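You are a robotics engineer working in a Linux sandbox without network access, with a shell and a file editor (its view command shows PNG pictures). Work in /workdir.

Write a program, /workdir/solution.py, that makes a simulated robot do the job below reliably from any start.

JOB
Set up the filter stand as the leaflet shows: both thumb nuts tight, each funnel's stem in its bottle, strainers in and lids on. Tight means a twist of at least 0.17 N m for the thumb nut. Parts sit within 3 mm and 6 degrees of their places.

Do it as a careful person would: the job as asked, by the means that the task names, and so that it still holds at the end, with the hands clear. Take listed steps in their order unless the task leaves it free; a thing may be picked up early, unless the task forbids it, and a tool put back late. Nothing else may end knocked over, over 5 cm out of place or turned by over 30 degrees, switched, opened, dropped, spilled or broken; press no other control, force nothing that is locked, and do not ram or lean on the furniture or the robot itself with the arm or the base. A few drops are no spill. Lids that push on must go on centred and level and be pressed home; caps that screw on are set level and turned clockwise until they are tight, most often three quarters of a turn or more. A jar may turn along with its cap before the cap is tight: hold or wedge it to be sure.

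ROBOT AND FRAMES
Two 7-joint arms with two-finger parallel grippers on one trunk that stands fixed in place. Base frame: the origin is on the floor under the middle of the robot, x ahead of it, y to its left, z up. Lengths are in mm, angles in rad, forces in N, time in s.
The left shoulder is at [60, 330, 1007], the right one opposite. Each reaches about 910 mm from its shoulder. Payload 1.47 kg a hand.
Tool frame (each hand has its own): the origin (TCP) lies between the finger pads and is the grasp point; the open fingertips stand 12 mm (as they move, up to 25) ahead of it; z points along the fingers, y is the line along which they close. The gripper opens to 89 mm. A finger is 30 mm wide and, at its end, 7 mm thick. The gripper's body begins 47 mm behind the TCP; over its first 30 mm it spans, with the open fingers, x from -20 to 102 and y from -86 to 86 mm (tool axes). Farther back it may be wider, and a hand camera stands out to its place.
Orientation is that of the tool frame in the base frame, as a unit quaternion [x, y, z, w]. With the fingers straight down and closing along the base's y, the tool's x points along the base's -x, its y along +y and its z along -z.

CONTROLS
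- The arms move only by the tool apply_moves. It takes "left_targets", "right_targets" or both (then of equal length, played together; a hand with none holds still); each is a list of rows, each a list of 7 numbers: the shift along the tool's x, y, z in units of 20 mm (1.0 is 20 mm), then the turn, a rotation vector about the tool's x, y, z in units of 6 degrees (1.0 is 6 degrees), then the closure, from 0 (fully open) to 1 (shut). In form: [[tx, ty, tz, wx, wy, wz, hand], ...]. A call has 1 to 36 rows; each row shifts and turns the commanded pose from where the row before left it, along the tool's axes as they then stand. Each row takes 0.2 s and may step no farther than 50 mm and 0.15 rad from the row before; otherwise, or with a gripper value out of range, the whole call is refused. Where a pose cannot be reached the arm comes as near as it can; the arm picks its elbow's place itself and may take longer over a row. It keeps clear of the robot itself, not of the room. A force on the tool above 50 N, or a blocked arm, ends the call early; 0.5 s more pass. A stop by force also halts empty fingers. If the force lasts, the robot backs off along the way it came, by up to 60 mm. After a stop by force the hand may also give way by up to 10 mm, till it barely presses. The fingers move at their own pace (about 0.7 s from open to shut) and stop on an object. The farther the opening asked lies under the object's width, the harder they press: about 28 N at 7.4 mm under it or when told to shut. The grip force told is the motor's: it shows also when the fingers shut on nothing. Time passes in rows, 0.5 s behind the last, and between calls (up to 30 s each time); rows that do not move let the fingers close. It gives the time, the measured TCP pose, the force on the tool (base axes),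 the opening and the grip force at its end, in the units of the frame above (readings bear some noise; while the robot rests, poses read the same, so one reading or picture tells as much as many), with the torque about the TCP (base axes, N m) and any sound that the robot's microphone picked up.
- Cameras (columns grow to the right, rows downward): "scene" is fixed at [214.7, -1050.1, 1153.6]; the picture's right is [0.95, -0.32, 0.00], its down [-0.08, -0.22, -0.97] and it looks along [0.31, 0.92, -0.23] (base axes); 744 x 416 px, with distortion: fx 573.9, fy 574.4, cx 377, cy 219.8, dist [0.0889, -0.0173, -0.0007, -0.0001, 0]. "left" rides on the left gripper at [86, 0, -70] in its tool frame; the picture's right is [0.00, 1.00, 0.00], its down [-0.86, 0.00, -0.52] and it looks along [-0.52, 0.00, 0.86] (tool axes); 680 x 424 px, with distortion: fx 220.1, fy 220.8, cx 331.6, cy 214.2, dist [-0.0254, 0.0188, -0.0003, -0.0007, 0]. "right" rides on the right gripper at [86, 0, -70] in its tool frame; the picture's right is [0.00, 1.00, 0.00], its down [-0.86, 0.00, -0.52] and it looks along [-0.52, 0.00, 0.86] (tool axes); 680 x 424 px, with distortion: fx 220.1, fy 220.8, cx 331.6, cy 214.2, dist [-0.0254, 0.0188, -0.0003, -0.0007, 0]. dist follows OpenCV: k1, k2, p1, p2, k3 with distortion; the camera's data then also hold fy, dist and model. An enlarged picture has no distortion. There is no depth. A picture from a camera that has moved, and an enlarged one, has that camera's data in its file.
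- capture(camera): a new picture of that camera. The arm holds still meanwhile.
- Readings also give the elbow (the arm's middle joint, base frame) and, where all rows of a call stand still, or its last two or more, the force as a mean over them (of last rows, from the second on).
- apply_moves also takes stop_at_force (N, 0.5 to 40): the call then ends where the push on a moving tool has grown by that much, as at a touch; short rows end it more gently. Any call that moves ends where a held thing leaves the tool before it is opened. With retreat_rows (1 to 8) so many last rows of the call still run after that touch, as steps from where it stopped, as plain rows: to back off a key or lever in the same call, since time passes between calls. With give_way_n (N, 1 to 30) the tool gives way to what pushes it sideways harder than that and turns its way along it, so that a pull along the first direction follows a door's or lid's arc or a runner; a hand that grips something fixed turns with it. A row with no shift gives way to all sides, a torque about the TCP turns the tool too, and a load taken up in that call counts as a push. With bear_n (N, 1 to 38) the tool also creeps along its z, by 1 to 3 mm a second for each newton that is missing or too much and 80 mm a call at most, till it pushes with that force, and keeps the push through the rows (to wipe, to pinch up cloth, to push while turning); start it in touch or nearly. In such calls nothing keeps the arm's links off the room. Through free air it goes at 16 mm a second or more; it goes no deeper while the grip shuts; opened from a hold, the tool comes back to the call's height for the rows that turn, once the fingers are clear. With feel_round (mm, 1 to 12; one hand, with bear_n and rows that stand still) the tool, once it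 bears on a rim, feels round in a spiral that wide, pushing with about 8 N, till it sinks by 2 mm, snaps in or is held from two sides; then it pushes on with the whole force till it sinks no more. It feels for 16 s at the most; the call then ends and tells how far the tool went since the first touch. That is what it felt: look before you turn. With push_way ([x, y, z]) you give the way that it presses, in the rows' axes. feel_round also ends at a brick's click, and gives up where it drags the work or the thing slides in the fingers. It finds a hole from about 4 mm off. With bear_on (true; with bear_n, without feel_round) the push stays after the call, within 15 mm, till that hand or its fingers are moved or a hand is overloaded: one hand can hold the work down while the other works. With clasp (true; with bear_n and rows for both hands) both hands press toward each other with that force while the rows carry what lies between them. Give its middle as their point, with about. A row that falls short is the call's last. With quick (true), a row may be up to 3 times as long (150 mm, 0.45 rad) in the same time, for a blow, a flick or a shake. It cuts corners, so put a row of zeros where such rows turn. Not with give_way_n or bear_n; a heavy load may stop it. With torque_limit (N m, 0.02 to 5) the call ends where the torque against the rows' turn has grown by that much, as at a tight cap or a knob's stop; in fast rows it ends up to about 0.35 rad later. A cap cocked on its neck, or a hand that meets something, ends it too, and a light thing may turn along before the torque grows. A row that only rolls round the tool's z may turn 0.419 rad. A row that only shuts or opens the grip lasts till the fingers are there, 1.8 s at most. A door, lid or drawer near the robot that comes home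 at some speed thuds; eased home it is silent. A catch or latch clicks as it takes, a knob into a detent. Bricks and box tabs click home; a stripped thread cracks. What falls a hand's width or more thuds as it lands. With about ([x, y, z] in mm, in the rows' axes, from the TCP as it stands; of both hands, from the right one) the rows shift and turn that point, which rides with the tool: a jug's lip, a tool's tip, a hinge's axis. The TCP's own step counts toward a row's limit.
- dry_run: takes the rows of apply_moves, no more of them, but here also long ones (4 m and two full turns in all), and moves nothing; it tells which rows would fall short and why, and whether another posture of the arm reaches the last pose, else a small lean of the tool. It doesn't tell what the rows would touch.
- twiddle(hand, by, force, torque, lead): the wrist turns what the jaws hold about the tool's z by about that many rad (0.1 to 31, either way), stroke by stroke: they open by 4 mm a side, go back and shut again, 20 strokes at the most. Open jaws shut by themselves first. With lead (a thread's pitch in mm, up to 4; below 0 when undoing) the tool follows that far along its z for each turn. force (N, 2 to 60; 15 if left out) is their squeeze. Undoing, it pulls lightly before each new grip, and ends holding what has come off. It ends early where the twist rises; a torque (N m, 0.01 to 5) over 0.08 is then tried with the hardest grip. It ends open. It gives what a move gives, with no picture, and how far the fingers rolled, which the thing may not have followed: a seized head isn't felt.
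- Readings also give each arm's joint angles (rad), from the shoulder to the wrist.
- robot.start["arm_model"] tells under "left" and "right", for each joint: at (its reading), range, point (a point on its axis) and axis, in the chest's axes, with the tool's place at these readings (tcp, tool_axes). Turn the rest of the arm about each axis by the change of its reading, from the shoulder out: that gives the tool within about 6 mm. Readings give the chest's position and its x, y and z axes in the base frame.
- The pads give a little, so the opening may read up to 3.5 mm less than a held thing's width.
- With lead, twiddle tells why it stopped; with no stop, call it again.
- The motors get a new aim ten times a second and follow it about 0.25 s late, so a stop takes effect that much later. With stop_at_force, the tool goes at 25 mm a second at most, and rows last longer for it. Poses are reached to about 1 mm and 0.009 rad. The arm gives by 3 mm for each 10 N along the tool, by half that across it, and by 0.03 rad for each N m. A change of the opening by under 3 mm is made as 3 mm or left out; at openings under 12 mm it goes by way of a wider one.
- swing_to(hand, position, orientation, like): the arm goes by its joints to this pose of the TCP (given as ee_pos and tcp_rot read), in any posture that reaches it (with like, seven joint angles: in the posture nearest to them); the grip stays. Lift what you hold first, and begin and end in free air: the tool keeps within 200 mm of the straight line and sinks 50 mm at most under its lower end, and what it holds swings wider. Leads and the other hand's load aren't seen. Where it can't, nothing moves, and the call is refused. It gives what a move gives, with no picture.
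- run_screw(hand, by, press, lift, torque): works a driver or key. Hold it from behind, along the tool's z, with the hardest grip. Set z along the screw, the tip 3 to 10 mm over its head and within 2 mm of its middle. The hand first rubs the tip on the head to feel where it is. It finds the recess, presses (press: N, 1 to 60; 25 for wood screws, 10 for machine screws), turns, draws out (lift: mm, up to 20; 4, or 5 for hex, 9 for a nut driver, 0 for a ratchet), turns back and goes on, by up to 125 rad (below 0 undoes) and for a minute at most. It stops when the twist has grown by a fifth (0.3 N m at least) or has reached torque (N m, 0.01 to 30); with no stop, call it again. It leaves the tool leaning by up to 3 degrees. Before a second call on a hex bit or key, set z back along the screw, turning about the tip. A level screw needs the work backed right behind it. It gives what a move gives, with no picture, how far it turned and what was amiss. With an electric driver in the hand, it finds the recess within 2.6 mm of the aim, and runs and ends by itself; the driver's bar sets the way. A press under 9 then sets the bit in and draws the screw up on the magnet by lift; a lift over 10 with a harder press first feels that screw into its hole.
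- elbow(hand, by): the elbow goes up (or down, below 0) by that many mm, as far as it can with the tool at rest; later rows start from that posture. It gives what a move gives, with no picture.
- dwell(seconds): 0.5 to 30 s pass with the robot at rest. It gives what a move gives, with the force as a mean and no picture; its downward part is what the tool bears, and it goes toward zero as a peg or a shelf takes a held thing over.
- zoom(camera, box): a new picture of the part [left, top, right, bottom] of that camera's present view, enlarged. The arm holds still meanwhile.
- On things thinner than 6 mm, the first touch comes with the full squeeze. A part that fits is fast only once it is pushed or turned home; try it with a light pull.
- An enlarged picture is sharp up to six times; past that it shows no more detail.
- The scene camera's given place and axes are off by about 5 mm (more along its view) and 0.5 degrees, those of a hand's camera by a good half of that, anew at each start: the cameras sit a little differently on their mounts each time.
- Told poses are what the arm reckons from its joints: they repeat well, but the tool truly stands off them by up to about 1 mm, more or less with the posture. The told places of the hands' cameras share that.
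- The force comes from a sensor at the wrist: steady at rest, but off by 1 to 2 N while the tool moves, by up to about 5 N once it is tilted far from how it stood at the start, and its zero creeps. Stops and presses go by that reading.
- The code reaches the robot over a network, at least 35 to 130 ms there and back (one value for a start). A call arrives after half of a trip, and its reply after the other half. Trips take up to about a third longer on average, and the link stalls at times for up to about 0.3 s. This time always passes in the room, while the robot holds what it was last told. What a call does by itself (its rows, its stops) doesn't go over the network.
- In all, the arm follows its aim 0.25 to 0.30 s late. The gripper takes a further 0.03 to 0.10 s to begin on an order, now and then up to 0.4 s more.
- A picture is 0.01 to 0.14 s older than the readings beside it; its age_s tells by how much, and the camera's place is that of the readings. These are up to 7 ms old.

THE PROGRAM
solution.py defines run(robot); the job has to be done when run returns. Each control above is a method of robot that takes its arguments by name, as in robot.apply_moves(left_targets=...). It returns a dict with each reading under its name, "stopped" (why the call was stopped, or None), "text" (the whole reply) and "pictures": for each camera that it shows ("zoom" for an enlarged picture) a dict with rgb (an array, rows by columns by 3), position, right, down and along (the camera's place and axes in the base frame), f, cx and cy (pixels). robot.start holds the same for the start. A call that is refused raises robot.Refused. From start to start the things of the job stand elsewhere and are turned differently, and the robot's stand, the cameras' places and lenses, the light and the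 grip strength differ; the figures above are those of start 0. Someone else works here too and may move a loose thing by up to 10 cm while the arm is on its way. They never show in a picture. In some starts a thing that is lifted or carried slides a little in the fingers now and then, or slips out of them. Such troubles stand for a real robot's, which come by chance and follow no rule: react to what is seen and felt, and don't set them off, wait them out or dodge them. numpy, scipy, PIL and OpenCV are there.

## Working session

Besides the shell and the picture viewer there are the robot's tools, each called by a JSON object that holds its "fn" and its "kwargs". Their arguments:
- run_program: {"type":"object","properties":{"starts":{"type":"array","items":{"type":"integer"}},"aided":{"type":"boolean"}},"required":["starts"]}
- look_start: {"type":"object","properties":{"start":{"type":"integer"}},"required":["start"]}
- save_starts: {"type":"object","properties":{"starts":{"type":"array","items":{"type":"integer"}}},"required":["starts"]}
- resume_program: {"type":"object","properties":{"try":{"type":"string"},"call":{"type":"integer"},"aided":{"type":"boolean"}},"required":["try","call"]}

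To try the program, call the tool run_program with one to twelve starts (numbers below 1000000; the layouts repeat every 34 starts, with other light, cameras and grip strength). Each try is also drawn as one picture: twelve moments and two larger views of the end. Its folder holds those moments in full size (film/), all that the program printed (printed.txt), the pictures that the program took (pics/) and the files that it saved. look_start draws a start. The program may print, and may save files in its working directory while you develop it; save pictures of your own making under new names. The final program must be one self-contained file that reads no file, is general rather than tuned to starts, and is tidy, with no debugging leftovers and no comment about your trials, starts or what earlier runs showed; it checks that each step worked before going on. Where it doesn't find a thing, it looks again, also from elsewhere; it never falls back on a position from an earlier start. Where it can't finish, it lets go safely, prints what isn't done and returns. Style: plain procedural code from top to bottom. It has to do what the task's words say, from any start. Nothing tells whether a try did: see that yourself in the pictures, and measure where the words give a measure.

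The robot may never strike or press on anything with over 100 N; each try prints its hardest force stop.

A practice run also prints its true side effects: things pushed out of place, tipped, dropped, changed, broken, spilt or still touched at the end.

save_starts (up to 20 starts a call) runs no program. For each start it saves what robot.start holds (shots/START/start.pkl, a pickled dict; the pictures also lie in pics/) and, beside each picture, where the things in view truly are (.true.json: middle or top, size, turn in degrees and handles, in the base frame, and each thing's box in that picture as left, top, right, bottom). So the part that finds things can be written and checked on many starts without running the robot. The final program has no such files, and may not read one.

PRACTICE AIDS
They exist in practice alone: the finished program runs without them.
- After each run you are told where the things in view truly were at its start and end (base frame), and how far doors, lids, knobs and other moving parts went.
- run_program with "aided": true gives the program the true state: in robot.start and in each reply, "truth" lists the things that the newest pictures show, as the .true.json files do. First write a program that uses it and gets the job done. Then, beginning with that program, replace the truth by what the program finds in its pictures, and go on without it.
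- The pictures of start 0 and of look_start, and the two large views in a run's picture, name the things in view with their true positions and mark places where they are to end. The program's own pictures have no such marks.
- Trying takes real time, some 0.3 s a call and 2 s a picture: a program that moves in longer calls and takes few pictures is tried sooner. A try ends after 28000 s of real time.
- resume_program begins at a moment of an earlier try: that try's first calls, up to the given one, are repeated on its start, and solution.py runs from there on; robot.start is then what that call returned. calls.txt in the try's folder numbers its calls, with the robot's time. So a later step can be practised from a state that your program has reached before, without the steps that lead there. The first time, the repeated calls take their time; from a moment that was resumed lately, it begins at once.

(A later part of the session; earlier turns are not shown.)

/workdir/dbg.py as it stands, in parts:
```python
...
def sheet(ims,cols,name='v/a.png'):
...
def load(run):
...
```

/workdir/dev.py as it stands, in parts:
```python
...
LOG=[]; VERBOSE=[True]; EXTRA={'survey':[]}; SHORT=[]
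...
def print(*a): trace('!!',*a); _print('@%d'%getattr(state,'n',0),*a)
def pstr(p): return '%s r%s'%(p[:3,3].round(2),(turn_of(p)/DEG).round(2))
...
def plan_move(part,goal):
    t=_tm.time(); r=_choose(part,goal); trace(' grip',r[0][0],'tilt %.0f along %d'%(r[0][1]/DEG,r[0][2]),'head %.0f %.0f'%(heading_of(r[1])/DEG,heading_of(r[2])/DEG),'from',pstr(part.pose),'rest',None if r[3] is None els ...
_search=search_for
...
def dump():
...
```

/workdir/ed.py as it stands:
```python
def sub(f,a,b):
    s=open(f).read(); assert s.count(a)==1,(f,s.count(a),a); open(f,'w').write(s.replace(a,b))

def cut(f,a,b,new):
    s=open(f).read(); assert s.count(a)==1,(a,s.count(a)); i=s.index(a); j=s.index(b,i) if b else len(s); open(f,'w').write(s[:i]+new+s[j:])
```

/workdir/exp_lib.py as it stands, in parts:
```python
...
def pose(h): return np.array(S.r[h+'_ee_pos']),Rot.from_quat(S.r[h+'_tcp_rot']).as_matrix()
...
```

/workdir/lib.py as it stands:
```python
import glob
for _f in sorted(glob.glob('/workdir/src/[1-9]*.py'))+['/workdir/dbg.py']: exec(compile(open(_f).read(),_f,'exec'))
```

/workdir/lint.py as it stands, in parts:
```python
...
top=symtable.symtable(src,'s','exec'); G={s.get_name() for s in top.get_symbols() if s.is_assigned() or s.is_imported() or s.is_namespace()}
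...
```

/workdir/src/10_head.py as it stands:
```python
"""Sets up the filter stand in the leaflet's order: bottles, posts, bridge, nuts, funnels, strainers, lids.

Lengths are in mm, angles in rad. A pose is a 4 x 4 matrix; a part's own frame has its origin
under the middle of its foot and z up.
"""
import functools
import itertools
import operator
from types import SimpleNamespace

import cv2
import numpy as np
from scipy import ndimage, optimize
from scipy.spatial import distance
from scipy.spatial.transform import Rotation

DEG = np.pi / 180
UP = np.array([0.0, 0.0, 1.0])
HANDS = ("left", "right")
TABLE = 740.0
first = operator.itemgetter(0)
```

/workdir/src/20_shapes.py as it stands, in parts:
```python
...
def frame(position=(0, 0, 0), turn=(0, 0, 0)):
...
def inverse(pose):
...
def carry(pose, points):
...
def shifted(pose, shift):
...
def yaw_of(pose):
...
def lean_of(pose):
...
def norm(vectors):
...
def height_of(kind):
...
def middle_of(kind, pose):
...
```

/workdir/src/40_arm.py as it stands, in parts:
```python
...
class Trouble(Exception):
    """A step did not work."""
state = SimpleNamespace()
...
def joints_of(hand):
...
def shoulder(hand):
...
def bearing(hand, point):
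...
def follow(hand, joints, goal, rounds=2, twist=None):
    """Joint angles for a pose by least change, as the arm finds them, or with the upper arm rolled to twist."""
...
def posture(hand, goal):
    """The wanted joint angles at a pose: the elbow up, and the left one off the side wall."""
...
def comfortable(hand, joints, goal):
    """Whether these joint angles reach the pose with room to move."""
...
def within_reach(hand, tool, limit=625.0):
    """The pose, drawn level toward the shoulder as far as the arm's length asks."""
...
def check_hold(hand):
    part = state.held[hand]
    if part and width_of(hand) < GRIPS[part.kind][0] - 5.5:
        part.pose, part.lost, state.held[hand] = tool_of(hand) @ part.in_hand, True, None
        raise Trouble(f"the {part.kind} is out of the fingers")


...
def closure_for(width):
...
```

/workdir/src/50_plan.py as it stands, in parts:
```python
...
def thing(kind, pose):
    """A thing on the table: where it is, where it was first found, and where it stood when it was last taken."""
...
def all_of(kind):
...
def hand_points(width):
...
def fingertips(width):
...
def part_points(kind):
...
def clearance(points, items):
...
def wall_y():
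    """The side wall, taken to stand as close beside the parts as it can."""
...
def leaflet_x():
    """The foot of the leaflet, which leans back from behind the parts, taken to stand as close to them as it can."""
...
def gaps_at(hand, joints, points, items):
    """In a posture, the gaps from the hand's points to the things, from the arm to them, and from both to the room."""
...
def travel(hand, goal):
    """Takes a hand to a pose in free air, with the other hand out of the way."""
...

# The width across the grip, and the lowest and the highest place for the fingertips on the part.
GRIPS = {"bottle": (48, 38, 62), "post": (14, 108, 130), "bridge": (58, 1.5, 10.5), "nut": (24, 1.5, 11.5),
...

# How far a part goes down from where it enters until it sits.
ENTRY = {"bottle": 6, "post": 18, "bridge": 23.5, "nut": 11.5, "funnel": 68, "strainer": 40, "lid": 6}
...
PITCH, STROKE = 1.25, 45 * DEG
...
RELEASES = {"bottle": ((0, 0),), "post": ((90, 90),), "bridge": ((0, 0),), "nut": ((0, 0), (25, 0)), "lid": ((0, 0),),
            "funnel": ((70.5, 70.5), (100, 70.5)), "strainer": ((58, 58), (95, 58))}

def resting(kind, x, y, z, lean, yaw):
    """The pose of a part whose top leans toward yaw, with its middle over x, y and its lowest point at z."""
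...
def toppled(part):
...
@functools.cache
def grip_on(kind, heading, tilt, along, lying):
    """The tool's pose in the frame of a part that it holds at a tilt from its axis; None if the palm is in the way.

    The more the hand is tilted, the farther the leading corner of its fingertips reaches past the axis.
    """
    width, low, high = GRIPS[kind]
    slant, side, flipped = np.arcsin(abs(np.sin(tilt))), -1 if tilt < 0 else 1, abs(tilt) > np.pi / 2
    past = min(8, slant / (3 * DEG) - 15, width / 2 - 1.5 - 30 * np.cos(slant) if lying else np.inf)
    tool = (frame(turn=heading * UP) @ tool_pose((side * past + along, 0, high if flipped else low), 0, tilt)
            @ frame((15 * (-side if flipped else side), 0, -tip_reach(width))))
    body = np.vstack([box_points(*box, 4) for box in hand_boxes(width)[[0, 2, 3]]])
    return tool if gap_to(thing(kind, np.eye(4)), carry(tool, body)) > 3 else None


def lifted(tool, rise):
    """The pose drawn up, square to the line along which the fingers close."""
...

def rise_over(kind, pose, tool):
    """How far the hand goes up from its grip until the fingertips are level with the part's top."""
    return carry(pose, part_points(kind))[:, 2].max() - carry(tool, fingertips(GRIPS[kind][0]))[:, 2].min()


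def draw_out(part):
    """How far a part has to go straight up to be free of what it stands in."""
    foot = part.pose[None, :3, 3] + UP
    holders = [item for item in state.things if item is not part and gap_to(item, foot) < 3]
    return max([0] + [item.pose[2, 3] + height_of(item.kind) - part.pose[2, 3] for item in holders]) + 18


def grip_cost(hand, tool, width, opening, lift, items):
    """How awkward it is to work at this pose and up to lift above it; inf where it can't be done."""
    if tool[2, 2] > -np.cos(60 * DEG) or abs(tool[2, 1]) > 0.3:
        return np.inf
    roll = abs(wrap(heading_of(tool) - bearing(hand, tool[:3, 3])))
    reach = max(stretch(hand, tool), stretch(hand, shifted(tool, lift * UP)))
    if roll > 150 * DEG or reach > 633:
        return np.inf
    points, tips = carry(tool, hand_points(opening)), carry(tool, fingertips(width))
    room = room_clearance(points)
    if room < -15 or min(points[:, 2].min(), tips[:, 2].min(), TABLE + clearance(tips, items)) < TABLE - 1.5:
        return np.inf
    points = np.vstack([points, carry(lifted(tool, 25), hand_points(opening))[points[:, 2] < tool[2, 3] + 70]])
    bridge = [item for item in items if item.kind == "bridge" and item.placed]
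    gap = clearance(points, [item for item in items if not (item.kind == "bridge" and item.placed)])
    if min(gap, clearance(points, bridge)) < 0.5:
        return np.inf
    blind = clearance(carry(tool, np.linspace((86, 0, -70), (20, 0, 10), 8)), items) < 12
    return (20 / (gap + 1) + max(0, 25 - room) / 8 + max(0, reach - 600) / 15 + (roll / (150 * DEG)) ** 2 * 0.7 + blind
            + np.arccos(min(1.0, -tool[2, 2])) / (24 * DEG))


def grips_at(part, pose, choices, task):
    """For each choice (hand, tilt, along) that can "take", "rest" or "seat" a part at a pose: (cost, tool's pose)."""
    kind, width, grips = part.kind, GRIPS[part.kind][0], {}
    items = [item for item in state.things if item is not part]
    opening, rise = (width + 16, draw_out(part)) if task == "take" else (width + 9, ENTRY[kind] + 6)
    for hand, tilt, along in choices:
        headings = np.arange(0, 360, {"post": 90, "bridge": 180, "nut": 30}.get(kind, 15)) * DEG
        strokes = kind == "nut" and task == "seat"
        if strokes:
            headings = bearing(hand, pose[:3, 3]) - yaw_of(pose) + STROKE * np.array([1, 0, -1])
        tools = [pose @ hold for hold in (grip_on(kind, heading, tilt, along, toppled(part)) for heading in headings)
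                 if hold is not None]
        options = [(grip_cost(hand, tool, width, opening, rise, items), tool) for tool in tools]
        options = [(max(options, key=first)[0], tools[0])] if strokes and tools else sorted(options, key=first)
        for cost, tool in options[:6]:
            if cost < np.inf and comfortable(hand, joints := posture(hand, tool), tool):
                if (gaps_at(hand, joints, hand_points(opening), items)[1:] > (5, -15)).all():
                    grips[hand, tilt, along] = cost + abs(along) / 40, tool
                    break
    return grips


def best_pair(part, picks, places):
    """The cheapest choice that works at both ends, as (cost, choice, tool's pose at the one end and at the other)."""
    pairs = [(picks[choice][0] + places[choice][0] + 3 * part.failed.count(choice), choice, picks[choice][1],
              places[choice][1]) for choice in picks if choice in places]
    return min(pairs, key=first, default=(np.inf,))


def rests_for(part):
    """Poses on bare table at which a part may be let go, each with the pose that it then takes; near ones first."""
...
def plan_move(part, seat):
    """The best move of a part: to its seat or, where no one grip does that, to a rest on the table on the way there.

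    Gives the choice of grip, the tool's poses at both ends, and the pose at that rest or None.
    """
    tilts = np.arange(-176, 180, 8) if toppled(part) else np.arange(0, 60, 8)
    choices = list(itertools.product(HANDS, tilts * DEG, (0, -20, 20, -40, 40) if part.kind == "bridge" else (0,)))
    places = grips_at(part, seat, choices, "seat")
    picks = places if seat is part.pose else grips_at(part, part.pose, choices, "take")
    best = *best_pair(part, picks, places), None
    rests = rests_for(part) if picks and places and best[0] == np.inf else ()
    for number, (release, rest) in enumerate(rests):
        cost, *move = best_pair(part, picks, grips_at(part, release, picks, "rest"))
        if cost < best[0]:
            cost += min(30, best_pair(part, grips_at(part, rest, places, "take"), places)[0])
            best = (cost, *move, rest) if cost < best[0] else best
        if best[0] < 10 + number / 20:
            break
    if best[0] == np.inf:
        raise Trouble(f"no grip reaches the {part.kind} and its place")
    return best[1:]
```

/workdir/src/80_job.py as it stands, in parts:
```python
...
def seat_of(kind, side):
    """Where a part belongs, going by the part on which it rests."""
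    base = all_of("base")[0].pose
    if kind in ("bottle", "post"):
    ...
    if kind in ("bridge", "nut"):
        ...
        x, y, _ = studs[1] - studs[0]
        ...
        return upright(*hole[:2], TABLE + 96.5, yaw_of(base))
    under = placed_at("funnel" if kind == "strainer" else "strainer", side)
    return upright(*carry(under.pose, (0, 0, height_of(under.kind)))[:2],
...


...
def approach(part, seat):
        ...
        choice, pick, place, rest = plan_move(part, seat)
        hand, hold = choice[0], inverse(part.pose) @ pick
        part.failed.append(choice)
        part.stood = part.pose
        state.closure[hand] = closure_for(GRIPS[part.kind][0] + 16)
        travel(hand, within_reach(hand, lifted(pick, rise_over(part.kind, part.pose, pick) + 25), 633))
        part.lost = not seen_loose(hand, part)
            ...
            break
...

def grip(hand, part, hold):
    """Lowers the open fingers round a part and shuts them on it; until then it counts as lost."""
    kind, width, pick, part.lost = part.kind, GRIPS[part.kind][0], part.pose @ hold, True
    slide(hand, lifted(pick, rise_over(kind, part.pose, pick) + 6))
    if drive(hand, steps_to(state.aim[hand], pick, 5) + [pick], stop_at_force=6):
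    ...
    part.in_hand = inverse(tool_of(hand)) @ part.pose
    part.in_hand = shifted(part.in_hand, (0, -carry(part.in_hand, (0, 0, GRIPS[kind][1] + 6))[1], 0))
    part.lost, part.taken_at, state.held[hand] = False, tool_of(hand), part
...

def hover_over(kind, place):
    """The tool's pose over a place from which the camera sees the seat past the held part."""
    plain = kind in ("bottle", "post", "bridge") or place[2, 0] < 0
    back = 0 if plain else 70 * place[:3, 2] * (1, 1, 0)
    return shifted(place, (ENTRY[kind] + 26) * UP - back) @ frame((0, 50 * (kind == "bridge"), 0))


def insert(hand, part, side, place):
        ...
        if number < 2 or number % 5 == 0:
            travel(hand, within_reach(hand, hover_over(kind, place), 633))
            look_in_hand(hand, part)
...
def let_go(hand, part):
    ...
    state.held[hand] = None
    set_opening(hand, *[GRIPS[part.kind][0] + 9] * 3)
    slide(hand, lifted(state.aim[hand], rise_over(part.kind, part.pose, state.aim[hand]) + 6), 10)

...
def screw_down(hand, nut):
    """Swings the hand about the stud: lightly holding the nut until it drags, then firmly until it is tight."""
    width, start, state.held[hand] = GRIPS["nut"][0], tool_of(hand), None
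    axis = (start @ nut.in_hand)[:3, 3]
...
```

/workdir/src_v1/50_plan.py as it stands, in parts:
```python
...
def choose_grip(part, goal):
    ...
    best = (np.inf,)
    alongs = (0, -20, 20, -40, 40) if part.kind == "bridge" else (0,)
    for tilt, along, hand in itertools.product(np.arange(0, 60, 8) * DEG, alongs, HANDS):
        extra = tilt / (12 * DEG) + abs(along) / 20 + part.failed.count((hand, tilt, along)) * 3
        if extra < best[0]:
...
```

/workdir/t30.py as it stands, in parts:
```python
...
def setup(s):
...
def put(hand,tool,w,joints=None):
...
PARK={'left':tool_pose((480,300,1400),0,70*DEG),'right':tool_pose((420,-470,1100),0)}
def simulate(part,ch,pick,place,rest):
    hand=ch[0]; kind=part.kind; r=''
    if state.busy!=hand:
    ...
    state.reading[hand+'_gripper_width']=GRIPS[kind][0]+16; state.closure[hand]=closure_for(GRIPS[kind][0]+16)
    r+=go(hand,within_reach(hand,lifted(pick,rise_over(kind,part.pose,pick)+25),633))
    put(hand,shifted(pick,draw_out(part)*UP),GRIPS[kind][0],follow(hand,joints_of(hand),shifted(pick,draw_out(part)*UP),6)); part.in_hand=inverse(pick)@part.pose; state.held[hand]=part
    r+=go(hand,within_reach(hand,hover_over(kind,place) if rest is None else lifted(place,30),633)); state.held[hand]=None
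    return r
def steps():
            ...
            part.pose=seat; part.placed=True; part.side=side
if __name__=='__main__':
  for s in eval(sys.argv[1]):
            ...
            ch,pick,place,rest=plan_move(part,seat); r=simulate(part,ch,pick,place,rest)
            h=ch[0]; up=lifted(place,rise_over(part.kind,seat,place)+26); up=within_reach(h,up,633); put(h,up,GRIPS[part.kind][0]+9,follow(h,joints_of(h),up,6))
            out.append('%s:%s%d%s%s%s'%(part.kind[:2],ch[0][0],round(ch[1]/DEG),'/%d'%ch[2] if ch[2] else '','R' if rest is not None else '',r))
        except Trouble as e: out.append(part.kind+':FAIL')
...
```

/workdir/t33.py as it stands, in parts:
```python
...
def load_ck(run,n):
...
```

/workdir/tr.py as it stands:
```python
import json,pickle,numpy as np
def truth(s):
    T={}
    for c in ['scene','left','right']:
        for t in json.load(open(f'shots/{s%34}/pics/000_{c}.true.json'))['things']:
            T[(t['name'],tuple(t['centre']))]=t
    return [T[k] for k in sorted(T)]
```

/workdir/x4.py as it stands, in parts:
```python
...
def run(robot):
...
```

```bash
cd /workdir && python3 - <<'EOF'
from ed import *
sub('src/80_job.py','''def hover_over(kind, place):
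    """The tool's pose over a place from which the camera sees the seat past the held part."""
    plain = kind in ("bottle", "post", "bridge") or place[2, 0] < 0
    back = 0 if plain else 70 * place[:3, 2] * (1, 1, 0)
    return shifted(place, (ENTRY[kind] + 26) * UP - back) @ frame((0, 50 * (kind == "bridge"), 0))
''','''def hover_over(hand, kind, place):
    """The tool's pose over a place from which the camera sees the seat past the held part."""
    aside = np.zeros(3)
    if kind == "bridge":
        aside = place[:3, 1] * np.copysign(50, place[:3, 1] @ (shoulder(hand) - place[:3, 3]))
    elif kind not in ("bottle", "post") and place[2, 0] > 0:
        aside = -70 * place[:3, 2] * (1, 1, 0)
    return within_reach(hand, shifted(place, aside + (ENTRY[kind] + 26) * UP), 633)
''')
sub('src/80_job.py','travel(hand, within_reach(hand, hover_over(kind, place), 633))','travel(hand, hover_over(hand, kind, place))')
sub('t30.py','hover_over(kind,place)','hover_over(hand,kind,place)')
EOF
cat > t34.py <<'EOF'
# coverage of toppled poses
exec(open('t30.py').read().split("if __name__")[0])
import collections
C=collections.Counter(); rs=np.random.default_rng(int(sys.argv[2]) if len(sys.argv)>2 else 0); FAILS=[]
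for s in eval(sys.argv[1]):
    setup(s); out=[]; t0=time.time(); front=min(t.pose[0,3] for t in state.things)-55
    for h in HANDS: put(h,PARK[h],88)
    for part,seat in steps():
        if part.kind not in('funnel','strainer') or part.pose[2,3]>TABLE+5: continue
        for mode in 'LU':
            items=[i for i in state.things if i is not part]
            for _ in range(100):
                a=rs.uniform(0,6.3); r=rs.uniform(10,45) if mode=='L' else rs.uniform(60,130); x,y=part.home[:2,3]+r*np.array([np.cos(a),np.sin(a)])
                p=resting(part.kind,x,y,TABLE,(180 if mode=='U' else 70.5 if part.kind=='funnel' else 58)*DEG,rs.uniform(0,6.3))
                if clearance(carry(p,part_points(part.kind)),items)>3 and x>front+25 and x<front+420 and y<wall_y()-20: break
            part.pose=p; r=''; t1=time.time()
            try:
                for k in range(3):
                    ch,pick,place,rest=plan_move(part,seat); r+='%s%d'%(ch[0][0],round(ch[1]/DEG))+simulate(part,ch,pick,place,rest)
                    h=ch[0]; up=within_reach(h,lifted(place,60),633); put(h,up,63,follow(h,joints_of(h),up,6))
                    if rest is None: break
                    part.pose=rest; r+='>'
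                else: raise Trouble()
                C[mode,'!' if '!' in r else 'ok%d'%k]+=1
            except Trouble: r+='FAIL(%d,%d)'%(x,y); C[mode,'fail']+=1; FAILS.append((s,part.kind,p,[SimpleNamespace(**vars(i)) for i in items]))
            out.append('%s%s:%s[%.0f]'%(part.kind[0],mode,r,time.time()-t1))
    print(s,*out,flush=True)
print(sorted(C.items())); pickle.dump(FAILS,open('fails%s.pkl'%sys.argv[1].replace(',','_'),'wb'))
EOF
(timeout 570 python3 t34.py "range(0,34,2)" > a.out 2>&1 &); timeout 570 python3 t34.py "range(1,34,2)" > b.out 2>&1; cat a.out b.out
```

```text
0 fL:l88p-21>l-561-[5] fU:l-136-1>l-561-[4] sL:l-4011[2] sU:l-1282->r-8p211[4]
2 fL:l32p-1-[1] fU:l-128-->l32--[3] fL:l48--[2] fU:l-1282->l481-[5] sL:l-241-[1] sU:l152-1>l48--[3] sL:l-83-[2] sU:l-136-1>l4811[5]
4 fL:l32p-1-[2] fU:l144-->r32p11-[5] sL:r5621[3] sU:l-136p-1->r24p11-[7] sL:l-56p12-[2] sU:l-136-->l-48-1[4]
6 fL:l40p-11[1] fU:l-13612>l4021[3] fL:l963->l48--[3] fU:l-12812>l-4811[4] sL:l48-1[1] sU:l-12822>l48-1[3]
8 sL:l56p-21[1] sU:l144-1>l5611[4] sL:l4831[1] sU:l152-1>l16--[4]
10 fL:l48p-11[1] fU:l15231>l4832[2] fL:l-721->l-56-2[5] fU:FAIL(717,422)[1] sL:l-48--[1] sU:l152-->l-5613[5]
12 fL:l96p-2->l56-1[3] fU:l-12812>l561-[5] sL:l561-[1] sU:l14423>l48-2[3]
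14 fL:l40p-1-[2] fU:l-1281->r32p11-[5] sL:FAIL(604,429)[1] sU:l-136p121>l56-1[4]
16 fL:l72p-2->l56-1[2] fU:FAIL(731,230)[1] sL:l-48-1[1] sU:FAIL(736,74)[3] sL:l3212[1] sU:l144-2>l323-[5]
18 fL:l-88p-23>l-56--[9] fU:FAIL(726,297)[1] sL:l5611[1] sU:l14411>l-5633[4] sL:l16-3[2] sU:r-136p11->l56p-11[4]
20 fL:l-80p-1->l561-[5] fU:FAIL(693,42)[1] fL:l96-->l56-1[6] fU:FAIL(694,503)[1] sL:l16-1[2] sU:l152-2>l163-[5]
22 fL:r5611[1] fU:l144p112>l5611[2] fL:l48-1[1] fU:l-12811>l32--[5] sL:l881->l16--[2] sU:l-136-->l56-1[2]
24 fL:l32p-1-[1] fU:l152-3>l562-[2] fL:l9611>l40--[2] fU:l-128-1>l561-[3] sL:l162-[1] sU:l144-2>l402-[4] sL:l56-1[1] sU:l14422>l162-[3]
26 fL:l-88p-2->l481-[3] fU:l-14411>l5611[5] sL:r32p111[2] sU:FAIL(671,97)[1] sL:r11211>l16p22-[10] sU:l14433>l-5613[6]
28 fL:l88p-1->l-5611[2] fU:l144-1>l563-[4] fL:l40--[2] fU:l-1361->l5611[3] sL:l-563-[2] sU:l-1282->l4811[5] sL:l32--[1] sU:l-12822>l4811[3]
30 fL:FAIL(737,112)[1] fU:FAIL(721,-11)[1] fL:l-72p-2->l-56-3[2] fU:l-144-1>l-5611[3] sL:l-40--[1] sU:FAIL(806,179)[1]
32 fL:l96p-22>l48--[2] fU:l-12811>l48-1[2] fL:l80-->l481-[2] fU:l-1282->l5611[2] sL:l403-[1] sU:l152-2>l402-[3] sL:l3211[1] sU:l-13611>l5611[3]
[(('L', 'fail'), 2), (('L', 'ok0'), 33), (('L', 'ok1'), 16), (('U', 'fail'), 9), (('U', 'ok1'), 42)]
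1 fL:l56p-11[1] fU:r-128p12->l40p232[4] fL:r96p11->l56p111[3] fU:r144p121>l56p111[4] sL:FAIL(754,126)[1] sU:FAIL(811,166)[2] sL:l56--[1] sU:l15222>l-5611[5]
3 sL:l-48p-!2[2] sU:l-136-->l-4823[4]
5 fL:FAIL(692,35)[1] fU:r-128-->l40p111[4] fL:r96p111>r40--[5] fU:l-128p112>l24--[4] sL:l56-1[1] sU:FAIL(644,85)[6] sL:l5611[1] sU:l-1281->l56-1[6]
7 fL:r-5612[1] fU:l-128p11->l4011[5] fL:r48p111[1] fU:l-128p113>l481-[3] sL:l4811[1] sU:l-13621>l-4821[4] sL:l-48--[1] sU:FAIL(767,392)[3]
9 fL:l-56p-1-[1] fU:l152-1>r-16p211[4] fL:l96p-2->l5621[3] fU:l152-1>l5621[4] sL:l-56-1[2] sU:l15211>l56-1[5] sL:l48--[1] sU:r144p1-->l24p12-[5]
11 fL:l96p-1->r24p12-[5] fU:l-136p-1->r-56p21-[4] sL:r3221[1] sU:FAIL(681,-106)[3] sL:l-56p-23[2] sU:l-1363->l-48-1[5]
13 fL:r561-[1] fU:r-1441->r401-[3] fL:l80p-31>l4811[2] fU:l-12821>l561-[3] sL:l32--[1] sU:l-136-->l56-1[3]
15 fL:l56p-2-[1] fU:l-136-1>r48p211[3] fL:l80p-2->l48--[3] fU:l-144-->l482-[5] sL:l24--[1] sU:l152-1>l24-1[5]
17 fL:l-48p-21[1] fU:l-12833>l4822[5] fL:l-561-[1] fU:l-128-->l-56--[4] sL:r56p11-[2] sU:l-128p-22>r16p1-1[6]
19 fL:l-96p-2->l-56--[3] fU:l15211>l5621[4] fL:l-801->l-56-1[3] fU:l-144-1>l-5621[4] sL:r40p1-1[1] sU:r-13621>l56p-1-[7] sL:r16p1--[2] sU:r152-->l24p21-[4]
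21 fL:l40p--1[1] fU:l-12811>l32--[3] sL:l32-2[2] sU:r144p111>l56p211[5] sL:l-56--[2] sU:FAIL(724,471)[3]
23 fL:FAIL(720,140)[1] fU:FAIL(719,198)[1] sL:l-56p-1-[2] sU:r-136p1-->r56-1[9] sL:l32p-3-[2] sU:l-128-->r-8p211[6]
25 fL:FAIL(743,41)[1] fU:FAIL(816,-16)[1] sL:l56p-21[1] sU:l-136-->l48--[2] sL:r16p11-[1] sU:l-128p11->l24--[5]
27 fL:l48p-11[1] fU:r144p111>l48p111[3] fL:l-5612[1] fU:l-128-->l-56--[4] sL:l-56-2[1] sU:l-136-->l-562-[4]
29 fL:l40p-11[1] fU:r-128p12->r403-[3] fL:l-56p12-[1] fU:l-13612>l56-1[4] sL:l-561-[3] sU:l1443->l-56!1[6]
31 fL:l88p-21>l56-1[4] fU:FAIL(781,184)[1] sL:l-5611[1] sU:FAIL(809,251)[2] sL:l24--[1] sU:l-12811>l-5612[4]
33 sL:FAIL(461,315)[1] sU:r-12831>l56p31-[7]
[(('L', '!'), 1), (('L', 'fail'), 5), (('L', 'ok0'), 37), (('L', 'ok1'), 9), (('U', '!'), 1), (('U', 'fail'), 9), (('U', 'ok1'), 42)]
```

```bash
cd /workdir && cat > t35.py <<'EOF'
exec(open('t30.py').read().split("if __name__")[0])
F=sum([pickle.load(open(f,'rb')) for f in sorted(glob.glob('fails*.pkl'))],[]); ims=[]
for s,kind,p,items in F:
    im=np.full((300,300,3),255,np.uint8); c=middle_of(kind,p)[:2]
    def px(P): return np.c_[150-(P[:,1]-c[1])*0.75,150-(P[:,0]-c[0])*0.75].astype(np.int32)
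    for it in sorted(items,key=lambda i:i.pose[2,3]+height_of(i.kind))+[thing(kind,p)]:
        h=cv2.convexHull(px(carry(it.pose,part_points(it.kind)))); top=it.pose[2,3]+height_of(it.kind)-TABLE
        cv2.fillPoly(im,[h],(0,0,255) if it.pose is p else (int(230-top),)*3)
    setup(s); state.things=items+[thing(kind,p)]; part=state.things[-1]
    ch=list(itertools.product(HANDS,np.arange(-176,181,8)*DEG,(0,))); g=grips_at(part,p,ch,'take')
    cv2.putText(im,'%d %s %d,%d L%d'%(s,kind[:3],*c,lean_of(p)/DEG),(3,14),0,0.45,(0,0,0),1)
    cv2.putText(im,' '.join('%s%d'%(k[0][0],round(k[1]/DEG)) for k in g),(3,290),0,0.4,(0,0,0),1); ims.append(im)
sheet(ims,6)
EOF
python3 t35.py
```

```text
(no output)
```

View /workdir/v/a.png

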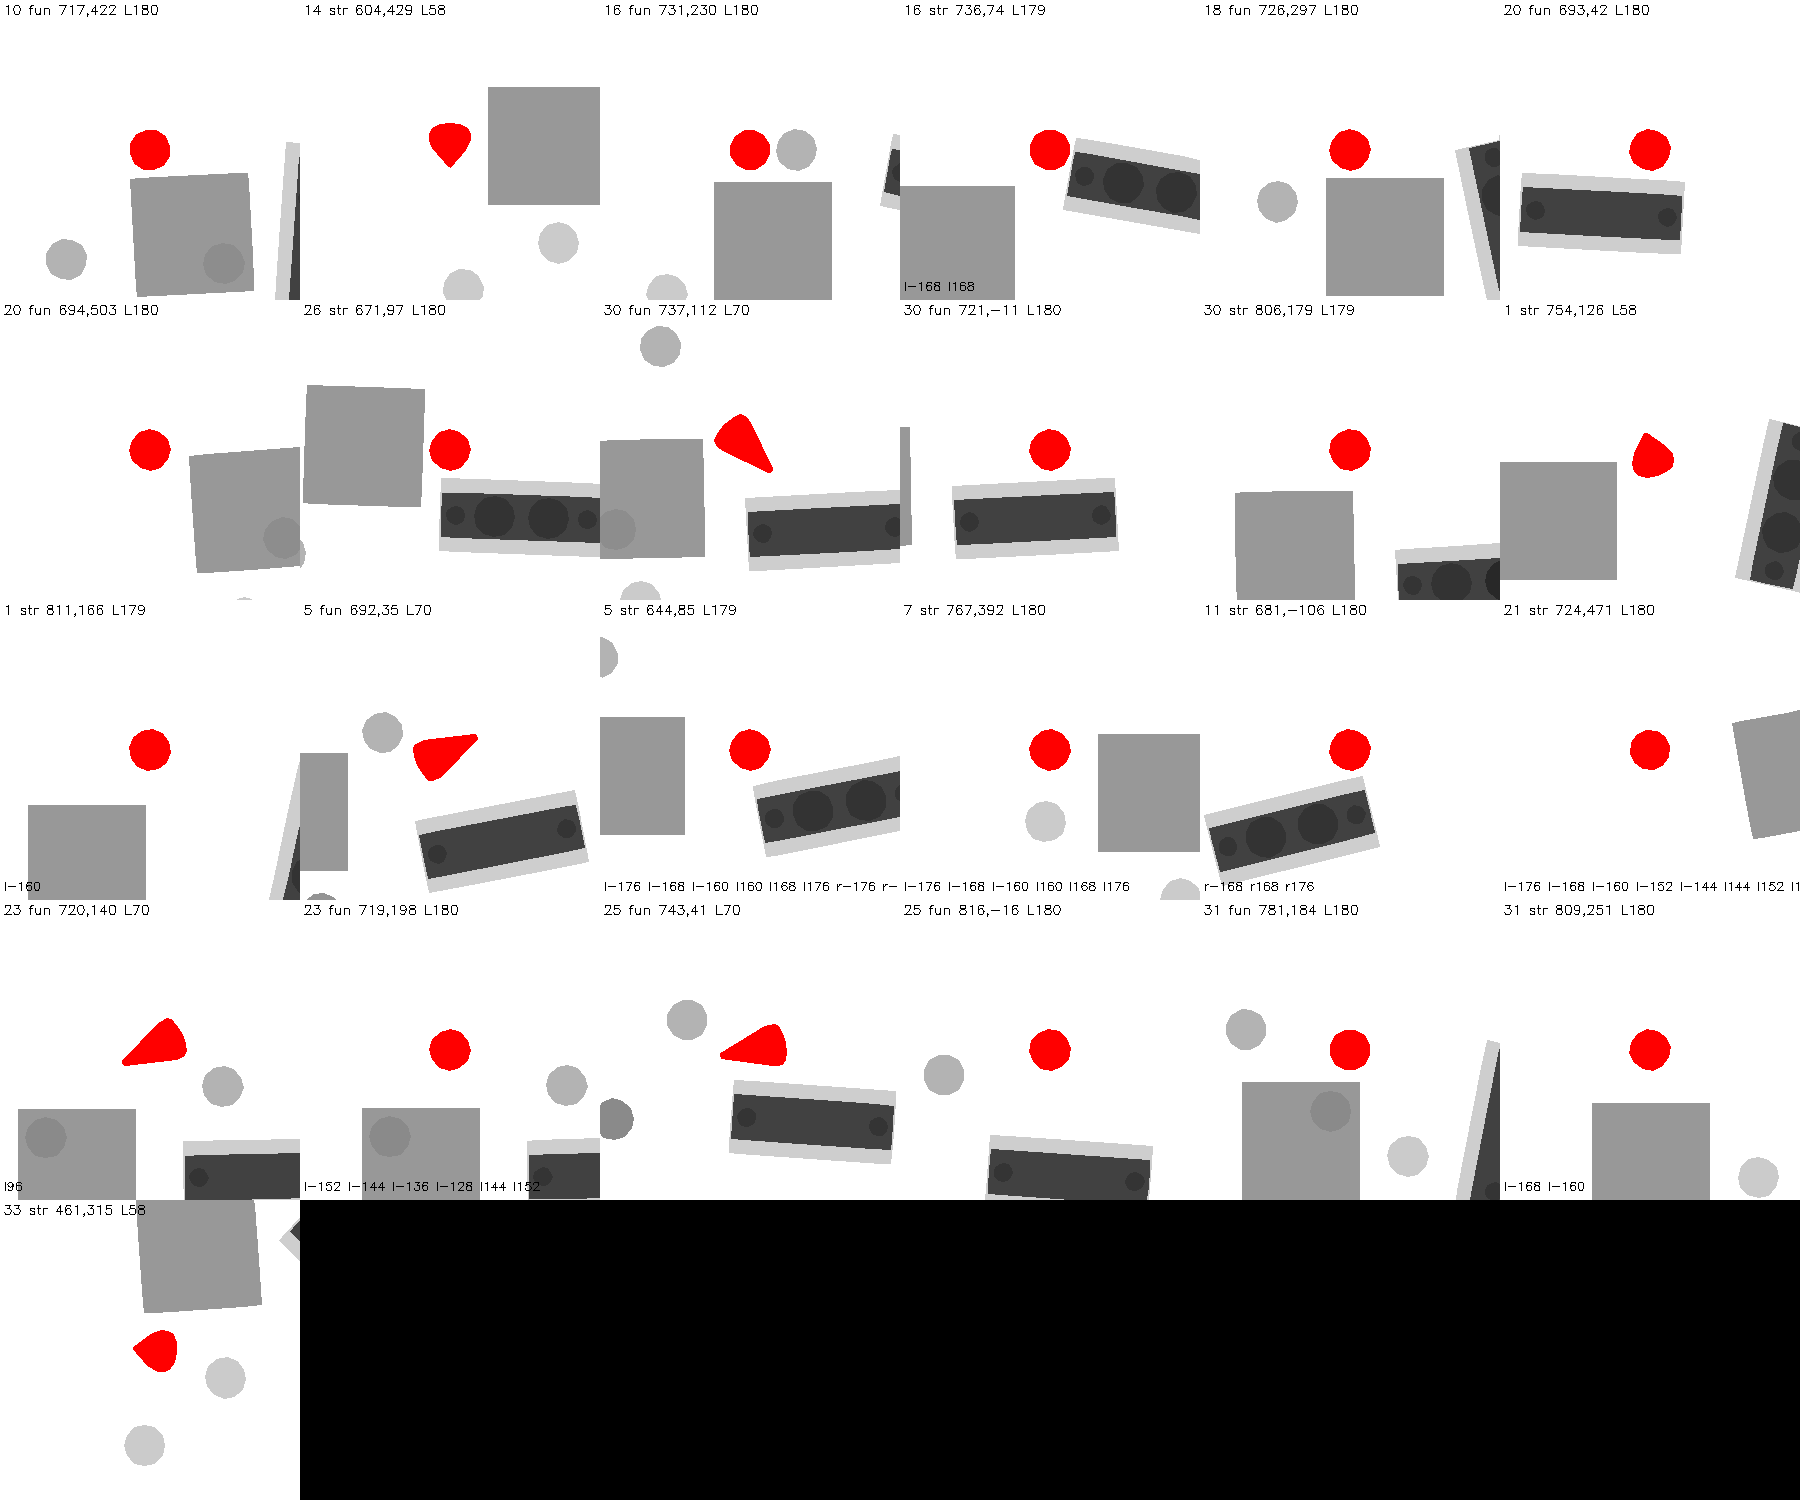

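```bash
cd /workdir && cat > t36.py <<'EOF'
exec(open('t30.py').read().split("if __name__")[0])
F=sum([pickle.load(open(f,'rb')) for f in sorted(glob.glob('fails*.pkl'))],[])
for i in (17,18,19):
    s,kind,p,items=F[i]; setup(s); state.things=items+[thing(kind,p)]; part=state.things[-1]
    R=list(rests_for(part)); ch=list(itertools.product(HANDS,np.arange(-176,181,8)*DEG,(0,))); picks=grips_at(part,p,ch,'take')
    print(s,kind,len(R),sorted({tuple(middle_of(kind,r[1])[:2].round().tolist()) for r in R}),leaflet_x(),wall_y())
    print(sum(bool(grips_at(part,r[0],picks,'rest')) for r in R), [[(k[0][0],round(k[1]/DEG)) for k in grips_at(part,seat_of(kind,sd),ch,'seat')] for sd in (1,-1) if kind=='funnel'])
EOF
python3 t36.py
```

```text
21 strainer 1350 [(480.0, -280.0), (480.0, -240.0), (480.0, -200.0), (480.0, -160.0), (480.0, -120.0), (480.0, 120.0), (480.0, 160.0), (480.0, 320.0), (480.0, 360.0), (480.0, 400.0), (480.0, 440.0), (480.0, 480.0), (520.0, -280.0), (520.0, -240.0), (520.0, -200.0), (520.0, -160.0), (520.0, -120.0), (520.0, 120.0), (520.0, 160.0), (520.0, 320.0), (520.0, 360.0), (520.0, 400.0), (520.0, 440.0), (520.0, 480.0), (560.0, -280.0), (560.0, -240.0), (560.0, -200.0), (560.0, -160.0), (560.0, -120.0), (560.0, 120.0), (560.0, 160.0), (560.0, 200.0), (560.0, 240.0), (560.0, 280.0), (560.0, 320.0), (560.0, 360.0), (560.0, 400.0), (560.0, 440.0), (560.0, 480.0), (600.0, -280.0), (600.0, -240.0), (600.0, -200.0), (600.0, -160.0), (600.0, 120.0), (600.0, 400.0), (600.0, 440.0), (600.0, 480.0), (640.0, -280.0), (640.0, -240.0), (640.0, -200.0), (640.0, -160.0), (640.0, 80.0), (640.0, 120.0), (640.0, 400.0), (640.0, 440.0), (640.0, 480.0), (680.0, -280.0), (680.0, -240.0), (680.0, -200.0), (680.0, 400.0), (680.0, 440.0), (680.0, 480.0), (720.0, -280.0), (720.0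, -240.0), (720.0, 400.0), (720.0, 440.0), (720.0, 480.0)] 775.0 571.9353600379252
136 []
23 funnel 832 [(400.0, -280.0), (400.0, -240.0), (400.0, -200.0), (400.0, -160.0), (400.0, 80.0), (400.0, 240.0), (400.0, 280.0), (440.0, -280.0), (440.0, -240.0), (440.0, -200.0), (440.0, -160.0), (440.0, 80.0), (440.0, 120.0), (440.0, 320.0), (480.0, -280.0), (480.0, -240.0), (480.0, -200.0), (480.0, -160.0), (520.0, -280.0), (520.0, -240.0), (520.0, -200.0), (560.0, -280.0), (560.0, -240.0), (560.0, -200.0), (560.0, 400.0), (600.0, -280.0), (600.0, -240.0), (600.0, -200.0), (600.0, 400.0), (640.0, -280.0), (640.0, -240.0), (640.0, -200.0), (640.0, -160.0), (640.0, 360.0), (640.0, 400.0), (680.0, -280.0), (680.0, -240.0), (680.0, -200.0), (680.0, -160.0), (680.0, -120.0), (680.0, -80.0), (680.0, -40.0), (680.0, 120.0), (680.0, 320.0), (680.0, 360.0), (680.0, 400.0)] 748.5663169520406 510.0
320 [[('l', -56), ('l', -48), ('l', -40), ('l', -32), ('l', -24), ('l', -16), ('l', -8), ('l', 0), ('l', 8), ('l', 16), ('l', 24), ('l', 32), ('l', 40), ('l', 48), ('l', 56), ('r', -56), ('r', -48), ('r', -40), ('r', -32), ('r', -24), ('r', -16), ('r', -8), ('r', 0), ('r', 8), ('r', 16), ('r', 24), ('r', 32), ('r', 40), ('r', 48), ('r', 56)], [('l', -56), ('l', -48), ('l', -40), ('l', -32), ('l', -24), ('l', -16), ('l', -8), ('l', 0), ('l', 8), ('l', 16), ('l', 24), ('l', 32), ('l', 40), ('l', 48), ('l', 56), ('r', -56), ('r', -48), ('r', -40), ('r', -32), ('r', -24), ('r', -16), ('r', -8), ('r', 0), ('r', 8), ('r', 16), ('r', 24), ('r', 32), ('r', 40), ('r', 48), ('r', 56)]]
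23 funnel 1198 [(400.0, -280.0), (400.0, -240.0), (400.0, -200.0), (400.0, -160.0), (400.0, 80.0), (400.0, 240.0), (400.0, 280.0), (440.0, -280.0), (440.0, -240.0), (440.0, -200.0), (440.0, -160.0), (440.0, 80.0), (440.0, 120.0), (440.0, 320.0), (480.0, -280.0), (480.0, -240.0), (480.0, -200.0), (480.0, -160.0), (520.0, -280.0), (520.0, -240.0), (520.0, -200.0), (560.0, -280.0), (560.0, -240.0), (560.0, -200.0), (560.0, 400.0), (600.0, -280.0), (600.0, -240.0), (600.0, -200.0), (600.0, 400.0), (640.0, -280.0), (640.0, -240.0), (640.0, -200.0), (640.0, -160.0), (640.0, 360.0), (640.0, 400.0), (680.0, -280.0), (680.0, -240.0), (680.0, -200.0), (680.0, -160.0), (680.0, -120.0), (680.0, -80.0), (680.0, -40.0), (680.0, 120.0), (680.0, 320.0), (680.0, 360.0), (680.0, 400.0), (720.0, -280.0), (720.0, -240.0), (720.0, -200.0), (720.0, -160.0), (720.0, -120.0), (720.0, -80.0), (720.0, -40.0), (720.0, 0.0), (720.0, 80.0), (720.0, 120.0), (720.0, 160.0), (720.0, 200.0), (720.0, 240.0), (720.0, 280.0), (720.0, 320.0), (720.0, 360.0), (720.0, 400.0)] 764.591578293848 510.0
167 [[('l', -56), ('l', -48), ('l', -40), ('l', -32), ('l', -24), ('l', -16), ('l', -8), ('l', 0), ('l', 8), ('l', 16), ('l', 24), ('l', 32), ('l', 40), ('l', 48), ('l', 56), ('r', -56), ('r', -48), ('r', -40), ('r', -32), ('r', -24), ('r', -16), ('r', -8), ('r', 0), ('r', 8), ('r', 16), ('r', 24), ('r', 32), ('r', 40), ('r', 48), ('r', 56)], [('l', -56), ('l', -48), ('l', -40), ('l', -32), ('l', -24), ('l', -16), ('l', -8), ('l', 0), ('l', 8), ('l', 16), ('l', 24), ('l', 32), ('l', 40), ('l', 48), ('l', 56), ('r', -56), ('r', -48), ('r', -40), ('r', -32), ('r', -24), ('r', -16), ('r', -8), ('r', 0), ('r', 8), ('r', 16), ('r', 24), ('r', 32), ('r', 40), ('r', 48), ('r', 56)]]
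```

```bash
cd /workdir && python3 - <<'EOF'
from ed import *
f='src/50_plan.py'
cut(f,'# The width across the grip','# How far a part goes down','''# Ways to hold a part: the width there, the lowest and the highest place for the fingertips, and how far they may
# reach past its axis where it lies. The funnel's stem and the strainer's tip serve only to get them out of a corner.
Grip = collections.namedtuple("Grip", "width low high room")
GRIPS = {"bottle": [Grip(48, 38, 62, 22)], "post": [Grip(14, 108, 130, 5.5)], "bridge": [Grip(58, 1.5, 10.5, 0)],
         "nut": [Grip(24, 1.5, 11.5, 10)], "funnel": [Grip(54, 69.5, 80.5, 25), Grip(7.2, 3, 28, 12)],
         "strainer": [Grip(54, 41.8, 49.5, 25), Grip(20, 0, 14, 0)], "lid": [Grip(14, 13.5, 25, 5)]}

''')
sub(f,'''"funnel": ((70.5, 70.5), (100, 70.5)), "strainer": ((58, 58), (95, 58))}''','''"funnel": ((70.5, 70.5), (100, 70.5), (180, 180)), "strainer": ((58, 58), (95, 58), (180, 180))}''')
sub(f,'def grip_on(kind, heading, tilt, along, lying):','def grip_on(kind, grip, heading, tilt, along, lying):')
sub(f,'''    width, low, high = GRIPS[kind]
''','''    width, low, high, room = grip
''')
sub(f,'width / 2 - 1.5 - 30 * np.cos(slant) if lying','room - 30 * np.cos(slant) if lying and slant > 0.9')
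cut(f,'def rise_over','def draw_out','''def rise_over(part, tool):
    """How far the hand goes up from its grip until the fingertips are level with the part's top."""
    return carry(part.pose, part_points(part.kind))[:, 2].max() - carry(tool, fingertips(part.grip.width))[:, 2].min()


''')
cut(f,'def grips_at','def best_pair','''def grips_at(part, pose, choices, task):
    """For each choice (hand, grip, tilt, along) that can "take", "rest" or "seat" a part at a pose: (cost, tool)."""
    kind, grips = part.kind, {}
    items = [item for item in state.things if item is not part]
    margin, rise = (16, draw_out(part)) if task == "take" else (9, ENTRY[kind] + 6 if task == "seat" else 28)
    strokes = kind == "nut" and task == "seat"
    for hand, grip, tilt, along in choices:
        headings = np.arange(0, 360, {"post": 90, "bridge": 180, "nut": 30}.get(kind, 15)) * DEG
        if strokes:
            headings = bearing(hand, pose[:3, 3]) - yaw_of(pose) + STROKE * np.array([1, 0, -1])
        holds = [grip_on(kind, grip, heading, tilt, along, toppled(part)) for heading in headings]
        tools = [pose @ hold for hold in holds if hold is not None]
        options = [(grip_cost(hand, tool, grip.width, grip.width + margin, rise, items), tool) for tool in tools]
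        options = [(max(options, key=first)[0], tools[0])] if strokes and tools else sorted(options, key=first)
        for cost, tool in options[:6]:
            if cost < np.inf and comfortable(hand, joints := posture(hand, tool), tool):
                if (gaps_at(hand, joints, hand_points(grip.width + margin), items)[1:] > (5, -15)).all():
                    grips[hand, grip, tilt, along] = cost + abs(along) / 40 + 3 * GRIPS[kind].index(grip), tool
                    break
    return grips


''')
cut(f,'    tilts = np.arange(-176','    best = *best_pair','''    grips = GRIPS[part.kind][:None if toppled(part) else 1]
    tilts = np.arange(-176, 180, 8) if toppled(part) else np.arange(0, 60, 8)
    choices = list(itertools.product(HANDS, grips, tilts * DEG, (0, -20, 20, -40, 40) if part.kind == "bridge" else [0]))
    places = grips_at(part, seat, [choice for choice in choices if choice[1] == grips[0]], "seat")
    picks = places if seat is part.pose else grips_at(part, part.pose, choices, "take")
''')
sub('src/10_head.py','import functools','import collections\nimport functools')
sub('src/40_arm.py','GRIPS[part.kind][0] - 5.5','part.grip.width - 5.5')
f='src/80_job.py'
sub(f,'''        hand, hold = choice[0], inverse(part.pose) @ pick
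        part.failed.append(choice)
        part.stood = part.pose
        state.closure[hand] = closure_for(GRIPS[part.kind][0] + 16)
        travel(hand, within_reach(hand, lifted(pick, rise_over(part.kind, part.pose, pick) + 25), 633))''','''        hand, part.grip, part.stood, hold = *choice[:2], part.pose, inverse(part.pose) @ pick
        part.failed.append(choice)
        state.closure[hand] = closure_for(part.grip.width + 16)
        travel(hand, within_reach(hand, lifted(pick, rise_over(part, pick) + 25), 633))''')
sub(f,'def grip(hand, part, hold):','def take(hand, part, hold):')
sub(f,'    grip(hand, part, hold)\n','    take(hand, part, hold)\n')
sub(f,'part.kind, GRIPS[part.kind][0], part.pose @ hold, True','part.kind, part.grip.width, part.pose @ hold, True')
sub(f,'rise_over(kind, part.pose, pick)','rise_over(part, pick)')
sub(f,'GRIPS[kind][1] + 6','part.grip.low + 6')
sub(f,'[GRIPS[part.kind][0] + 9]','[part.grip.width + 9]')
sub(f,'rise_over(part.kind, part.pose, state.aim[hand])','rise_over(part, state.aim[hand])')
sub(f,'GRIPS["nut"][0], tool_of','nut.grip.width, tool_of')
sub('dev.py',"'tilt %.0f along %d'%(r[0][1]/DEG,r[0][2])","'w %d tilt %.0f along %d'%(r[0][1].width,r[0][2]/DEG,r[0][3])")
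s=open('t30.py').read()
s=s.replace("hand=ch[0]; kind=part.kind;","hand=ch[0]; part.grip=ch[1]; kind=part.kind;").replace('GRIPS[kind][0]','part.grip.width').replace('GRIPS[part.kind][0]','part.grip.width').replace('rise_over(kind,part.pose,pick)','rise_over(part,pick)').replace('rise_over(part.kind,seat,place)','30').replace("round(ch[1]/DEG),'/%d'%ch[2] if ch[2]","round(ch[2]/DEG),'/%d'%ch[3] if ch[3]")
open('t30.py','w').write(s)
s=open('t34.py').read().replace("'%s%d'%(ch[0][0],round(ch[1]/DEG))","'%s%s%d'%(ch[0][0],'*'*(ch[1].width<50),round(ch[2]/DEG))").replace('for k in range(3)','for k in range(4)'); open('t34.py','w').write(s)
EOF
grep -n "GRIPS" src/*; ./build.sh; python3 lint.py; (timeout 570 python3 t34.py "range(0,34,2)" > a.out 2>&1 &); timeout 570 python3 t34.py "range(1,34,2)" > b.out 2>&1; cat a.out b.out | tr ' ' '\n' | grep '\*\|FAIL\|!\|>.*>' | tr '\n' ' '; tail -qn1 a.out b.out
```

```text
src/50_plan.py:172:GRIPS = {"bottle": [Grip(48, 38, 62, 22)], "post": [Grip(14, 108, 130, 5.5)], "bridge": [Grip(58, 1.5, 10.5, 0)],
src/50_plan.py:269:                    grips[hand, grip, tilt, along] = cost + abs(along) / 40 + 3 * GRIPS[kind].index(grip), tool
src/50_plan.py:300:    grips = GRIPS[part.kind][:None if toppled(part) else 1]
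1592 solution.py
long 891 121     choices = list(itertools.product(HANDS, grips, tilts * D
fU:r*-144p211>l32p-2-[21] fU:l*-1362->l-56-1[34] fU:l*1283->l4821[29] sL:l*64p13->l56-1[11] fU:l*1281->l56--[33] sU:l*152-2>r56p12-[19] fU:l*-136-->l-5611[27] sU:l*1281->l56-1[56] sL:FAIL(754,126)[2] sU:l*12822>l-563-[31] sU:l*-136-3>l561-[30] sL:l-48p-!2[2] fL:l*-56p-2->l-48-1[5] sU:r*144p111>l48p121[49] sU:l*1282->l56-1[47] sU:l*-1362->l-56-1[34] sU:l*-1362->l5631[39] fU:l*128p-21>r40p1--[33] sU:r*136-1>r56--[36] 18 fL:l96p-3->l-481-[10] fU:l*-136-->l-5611[27] sL:l5611[1] sU:l*1281->l56-1[56] sL:l16--[2] sU:r-136p11->l56p-11[13]
13 fL:r561-[1] fU:r-1441->r401-[4] fL:l80p-31>l4811[2] fU:l-12821>l561-[6] sL:l32--[1] sU:l-136-->l56-1[12]
```

```bash
cd /workdir && python3 - <<'EOF'
from ed import *
f='src/50_plan.py'
sub(f,'''    choices = list(itertools.product(HANDS, grips, tilts * DEG, (0, -20, 20, -40, 40) if part.kind == "bridge" else [0]))
''','''    alongs = (0, -20, 20, -40, 40) if part.kind == "bridge" else (0,)
    choices = list(itertools.product(HANDS, grips, tilts * DEG, alongs))
''')
sub(f,'if best[0] < 10 + number / 20:','if best[0] < min(picks.values(), key=first)[0] + 6 + number / 8:')
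EOF
cat > t33b.py <<'EOF'
exec(open('t33.py').read().split("if __name__=='__main__':\n  load")[0])
load_ck('023',447); LOG,_=load('023'); part=min(all_of('funnel'),key=lambda p:norm(p.pose[:2,3]-(756,38))); part.pose=LOG[81]['result'][0]
import cProfile
cProfile.run("r=plan_move(part,seat_of('funnel',1))",'prof'); print(r[0],pstr(r[1]),pstr(r[3]))
import pstats; pstats.Stats('prof').sort_stats('cumtime').print_stats(14)
EOF
python3 t33b.py 2>&1 | tail -30 | cut -c1-160
```

```text
Traceback (most recent call last):
  File "/workdir/t33b.py", line 4, in <module>
    cProfile.run("r=plan_move(part,seat_of('funnel',1))",'prof'); print(r[0],pstr(r[1]),pstr(r[3]))
    ~~~~~~~~~~~~^^^^^^^^^^^^^^^^^^^^^^^^^^^^^^^^^^^^^^^^^^^^^^^^
  File "<string>", line 1, in <module>
  File "/workdir/src/50_plan.py", line 316, in plan_move
    raise Trouble(f"no grip reaches the {part.kind} and its place")
Trouble: no grip reaches the funnel and its place
```

```bash
cd /workdir && python3 - <<'EOF'
from ed import *
f='src/50_plan.py'
sub(f,'abs(tool[2, 1]) > 0.3:','abs(tool[2, 1]) > 0.55:')
sub(f,'''            + np.arccos(min(1.0, -tool[2, 2])) / (24 * DEG))''','''            + np.arccos(min(1.0, -tool[2, 2])) / (24 * DEG) + 4 * abs(tool[2, 1]))''')
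EOF
python3 t33b.py 2>&1 | tail -30 | cut -c1-160
```

```text
Traceback (most recent call last):
  File "/workdir/t33b.py", line 4, in <module>
    cProfile.run("r=plan_move(part,seat_of('funnel',1))",'prof'); print(r[0],pstr(r[1]),pstr(r[3]))
    ~~~~~~~~~~~~^^^^^^^^^^^^^^^^^^^^^^^^^^^^^^^^^^^^^^^^^^^^^^^^
  File "<string>", line 1, in <module>
  File "/workdir/src/50_plan.py", line 316, in plan_move
    raise Trouble(f"no grip reaches the {part.kind} and its place")
Trouble: no grip reaches the funnel and its place
```

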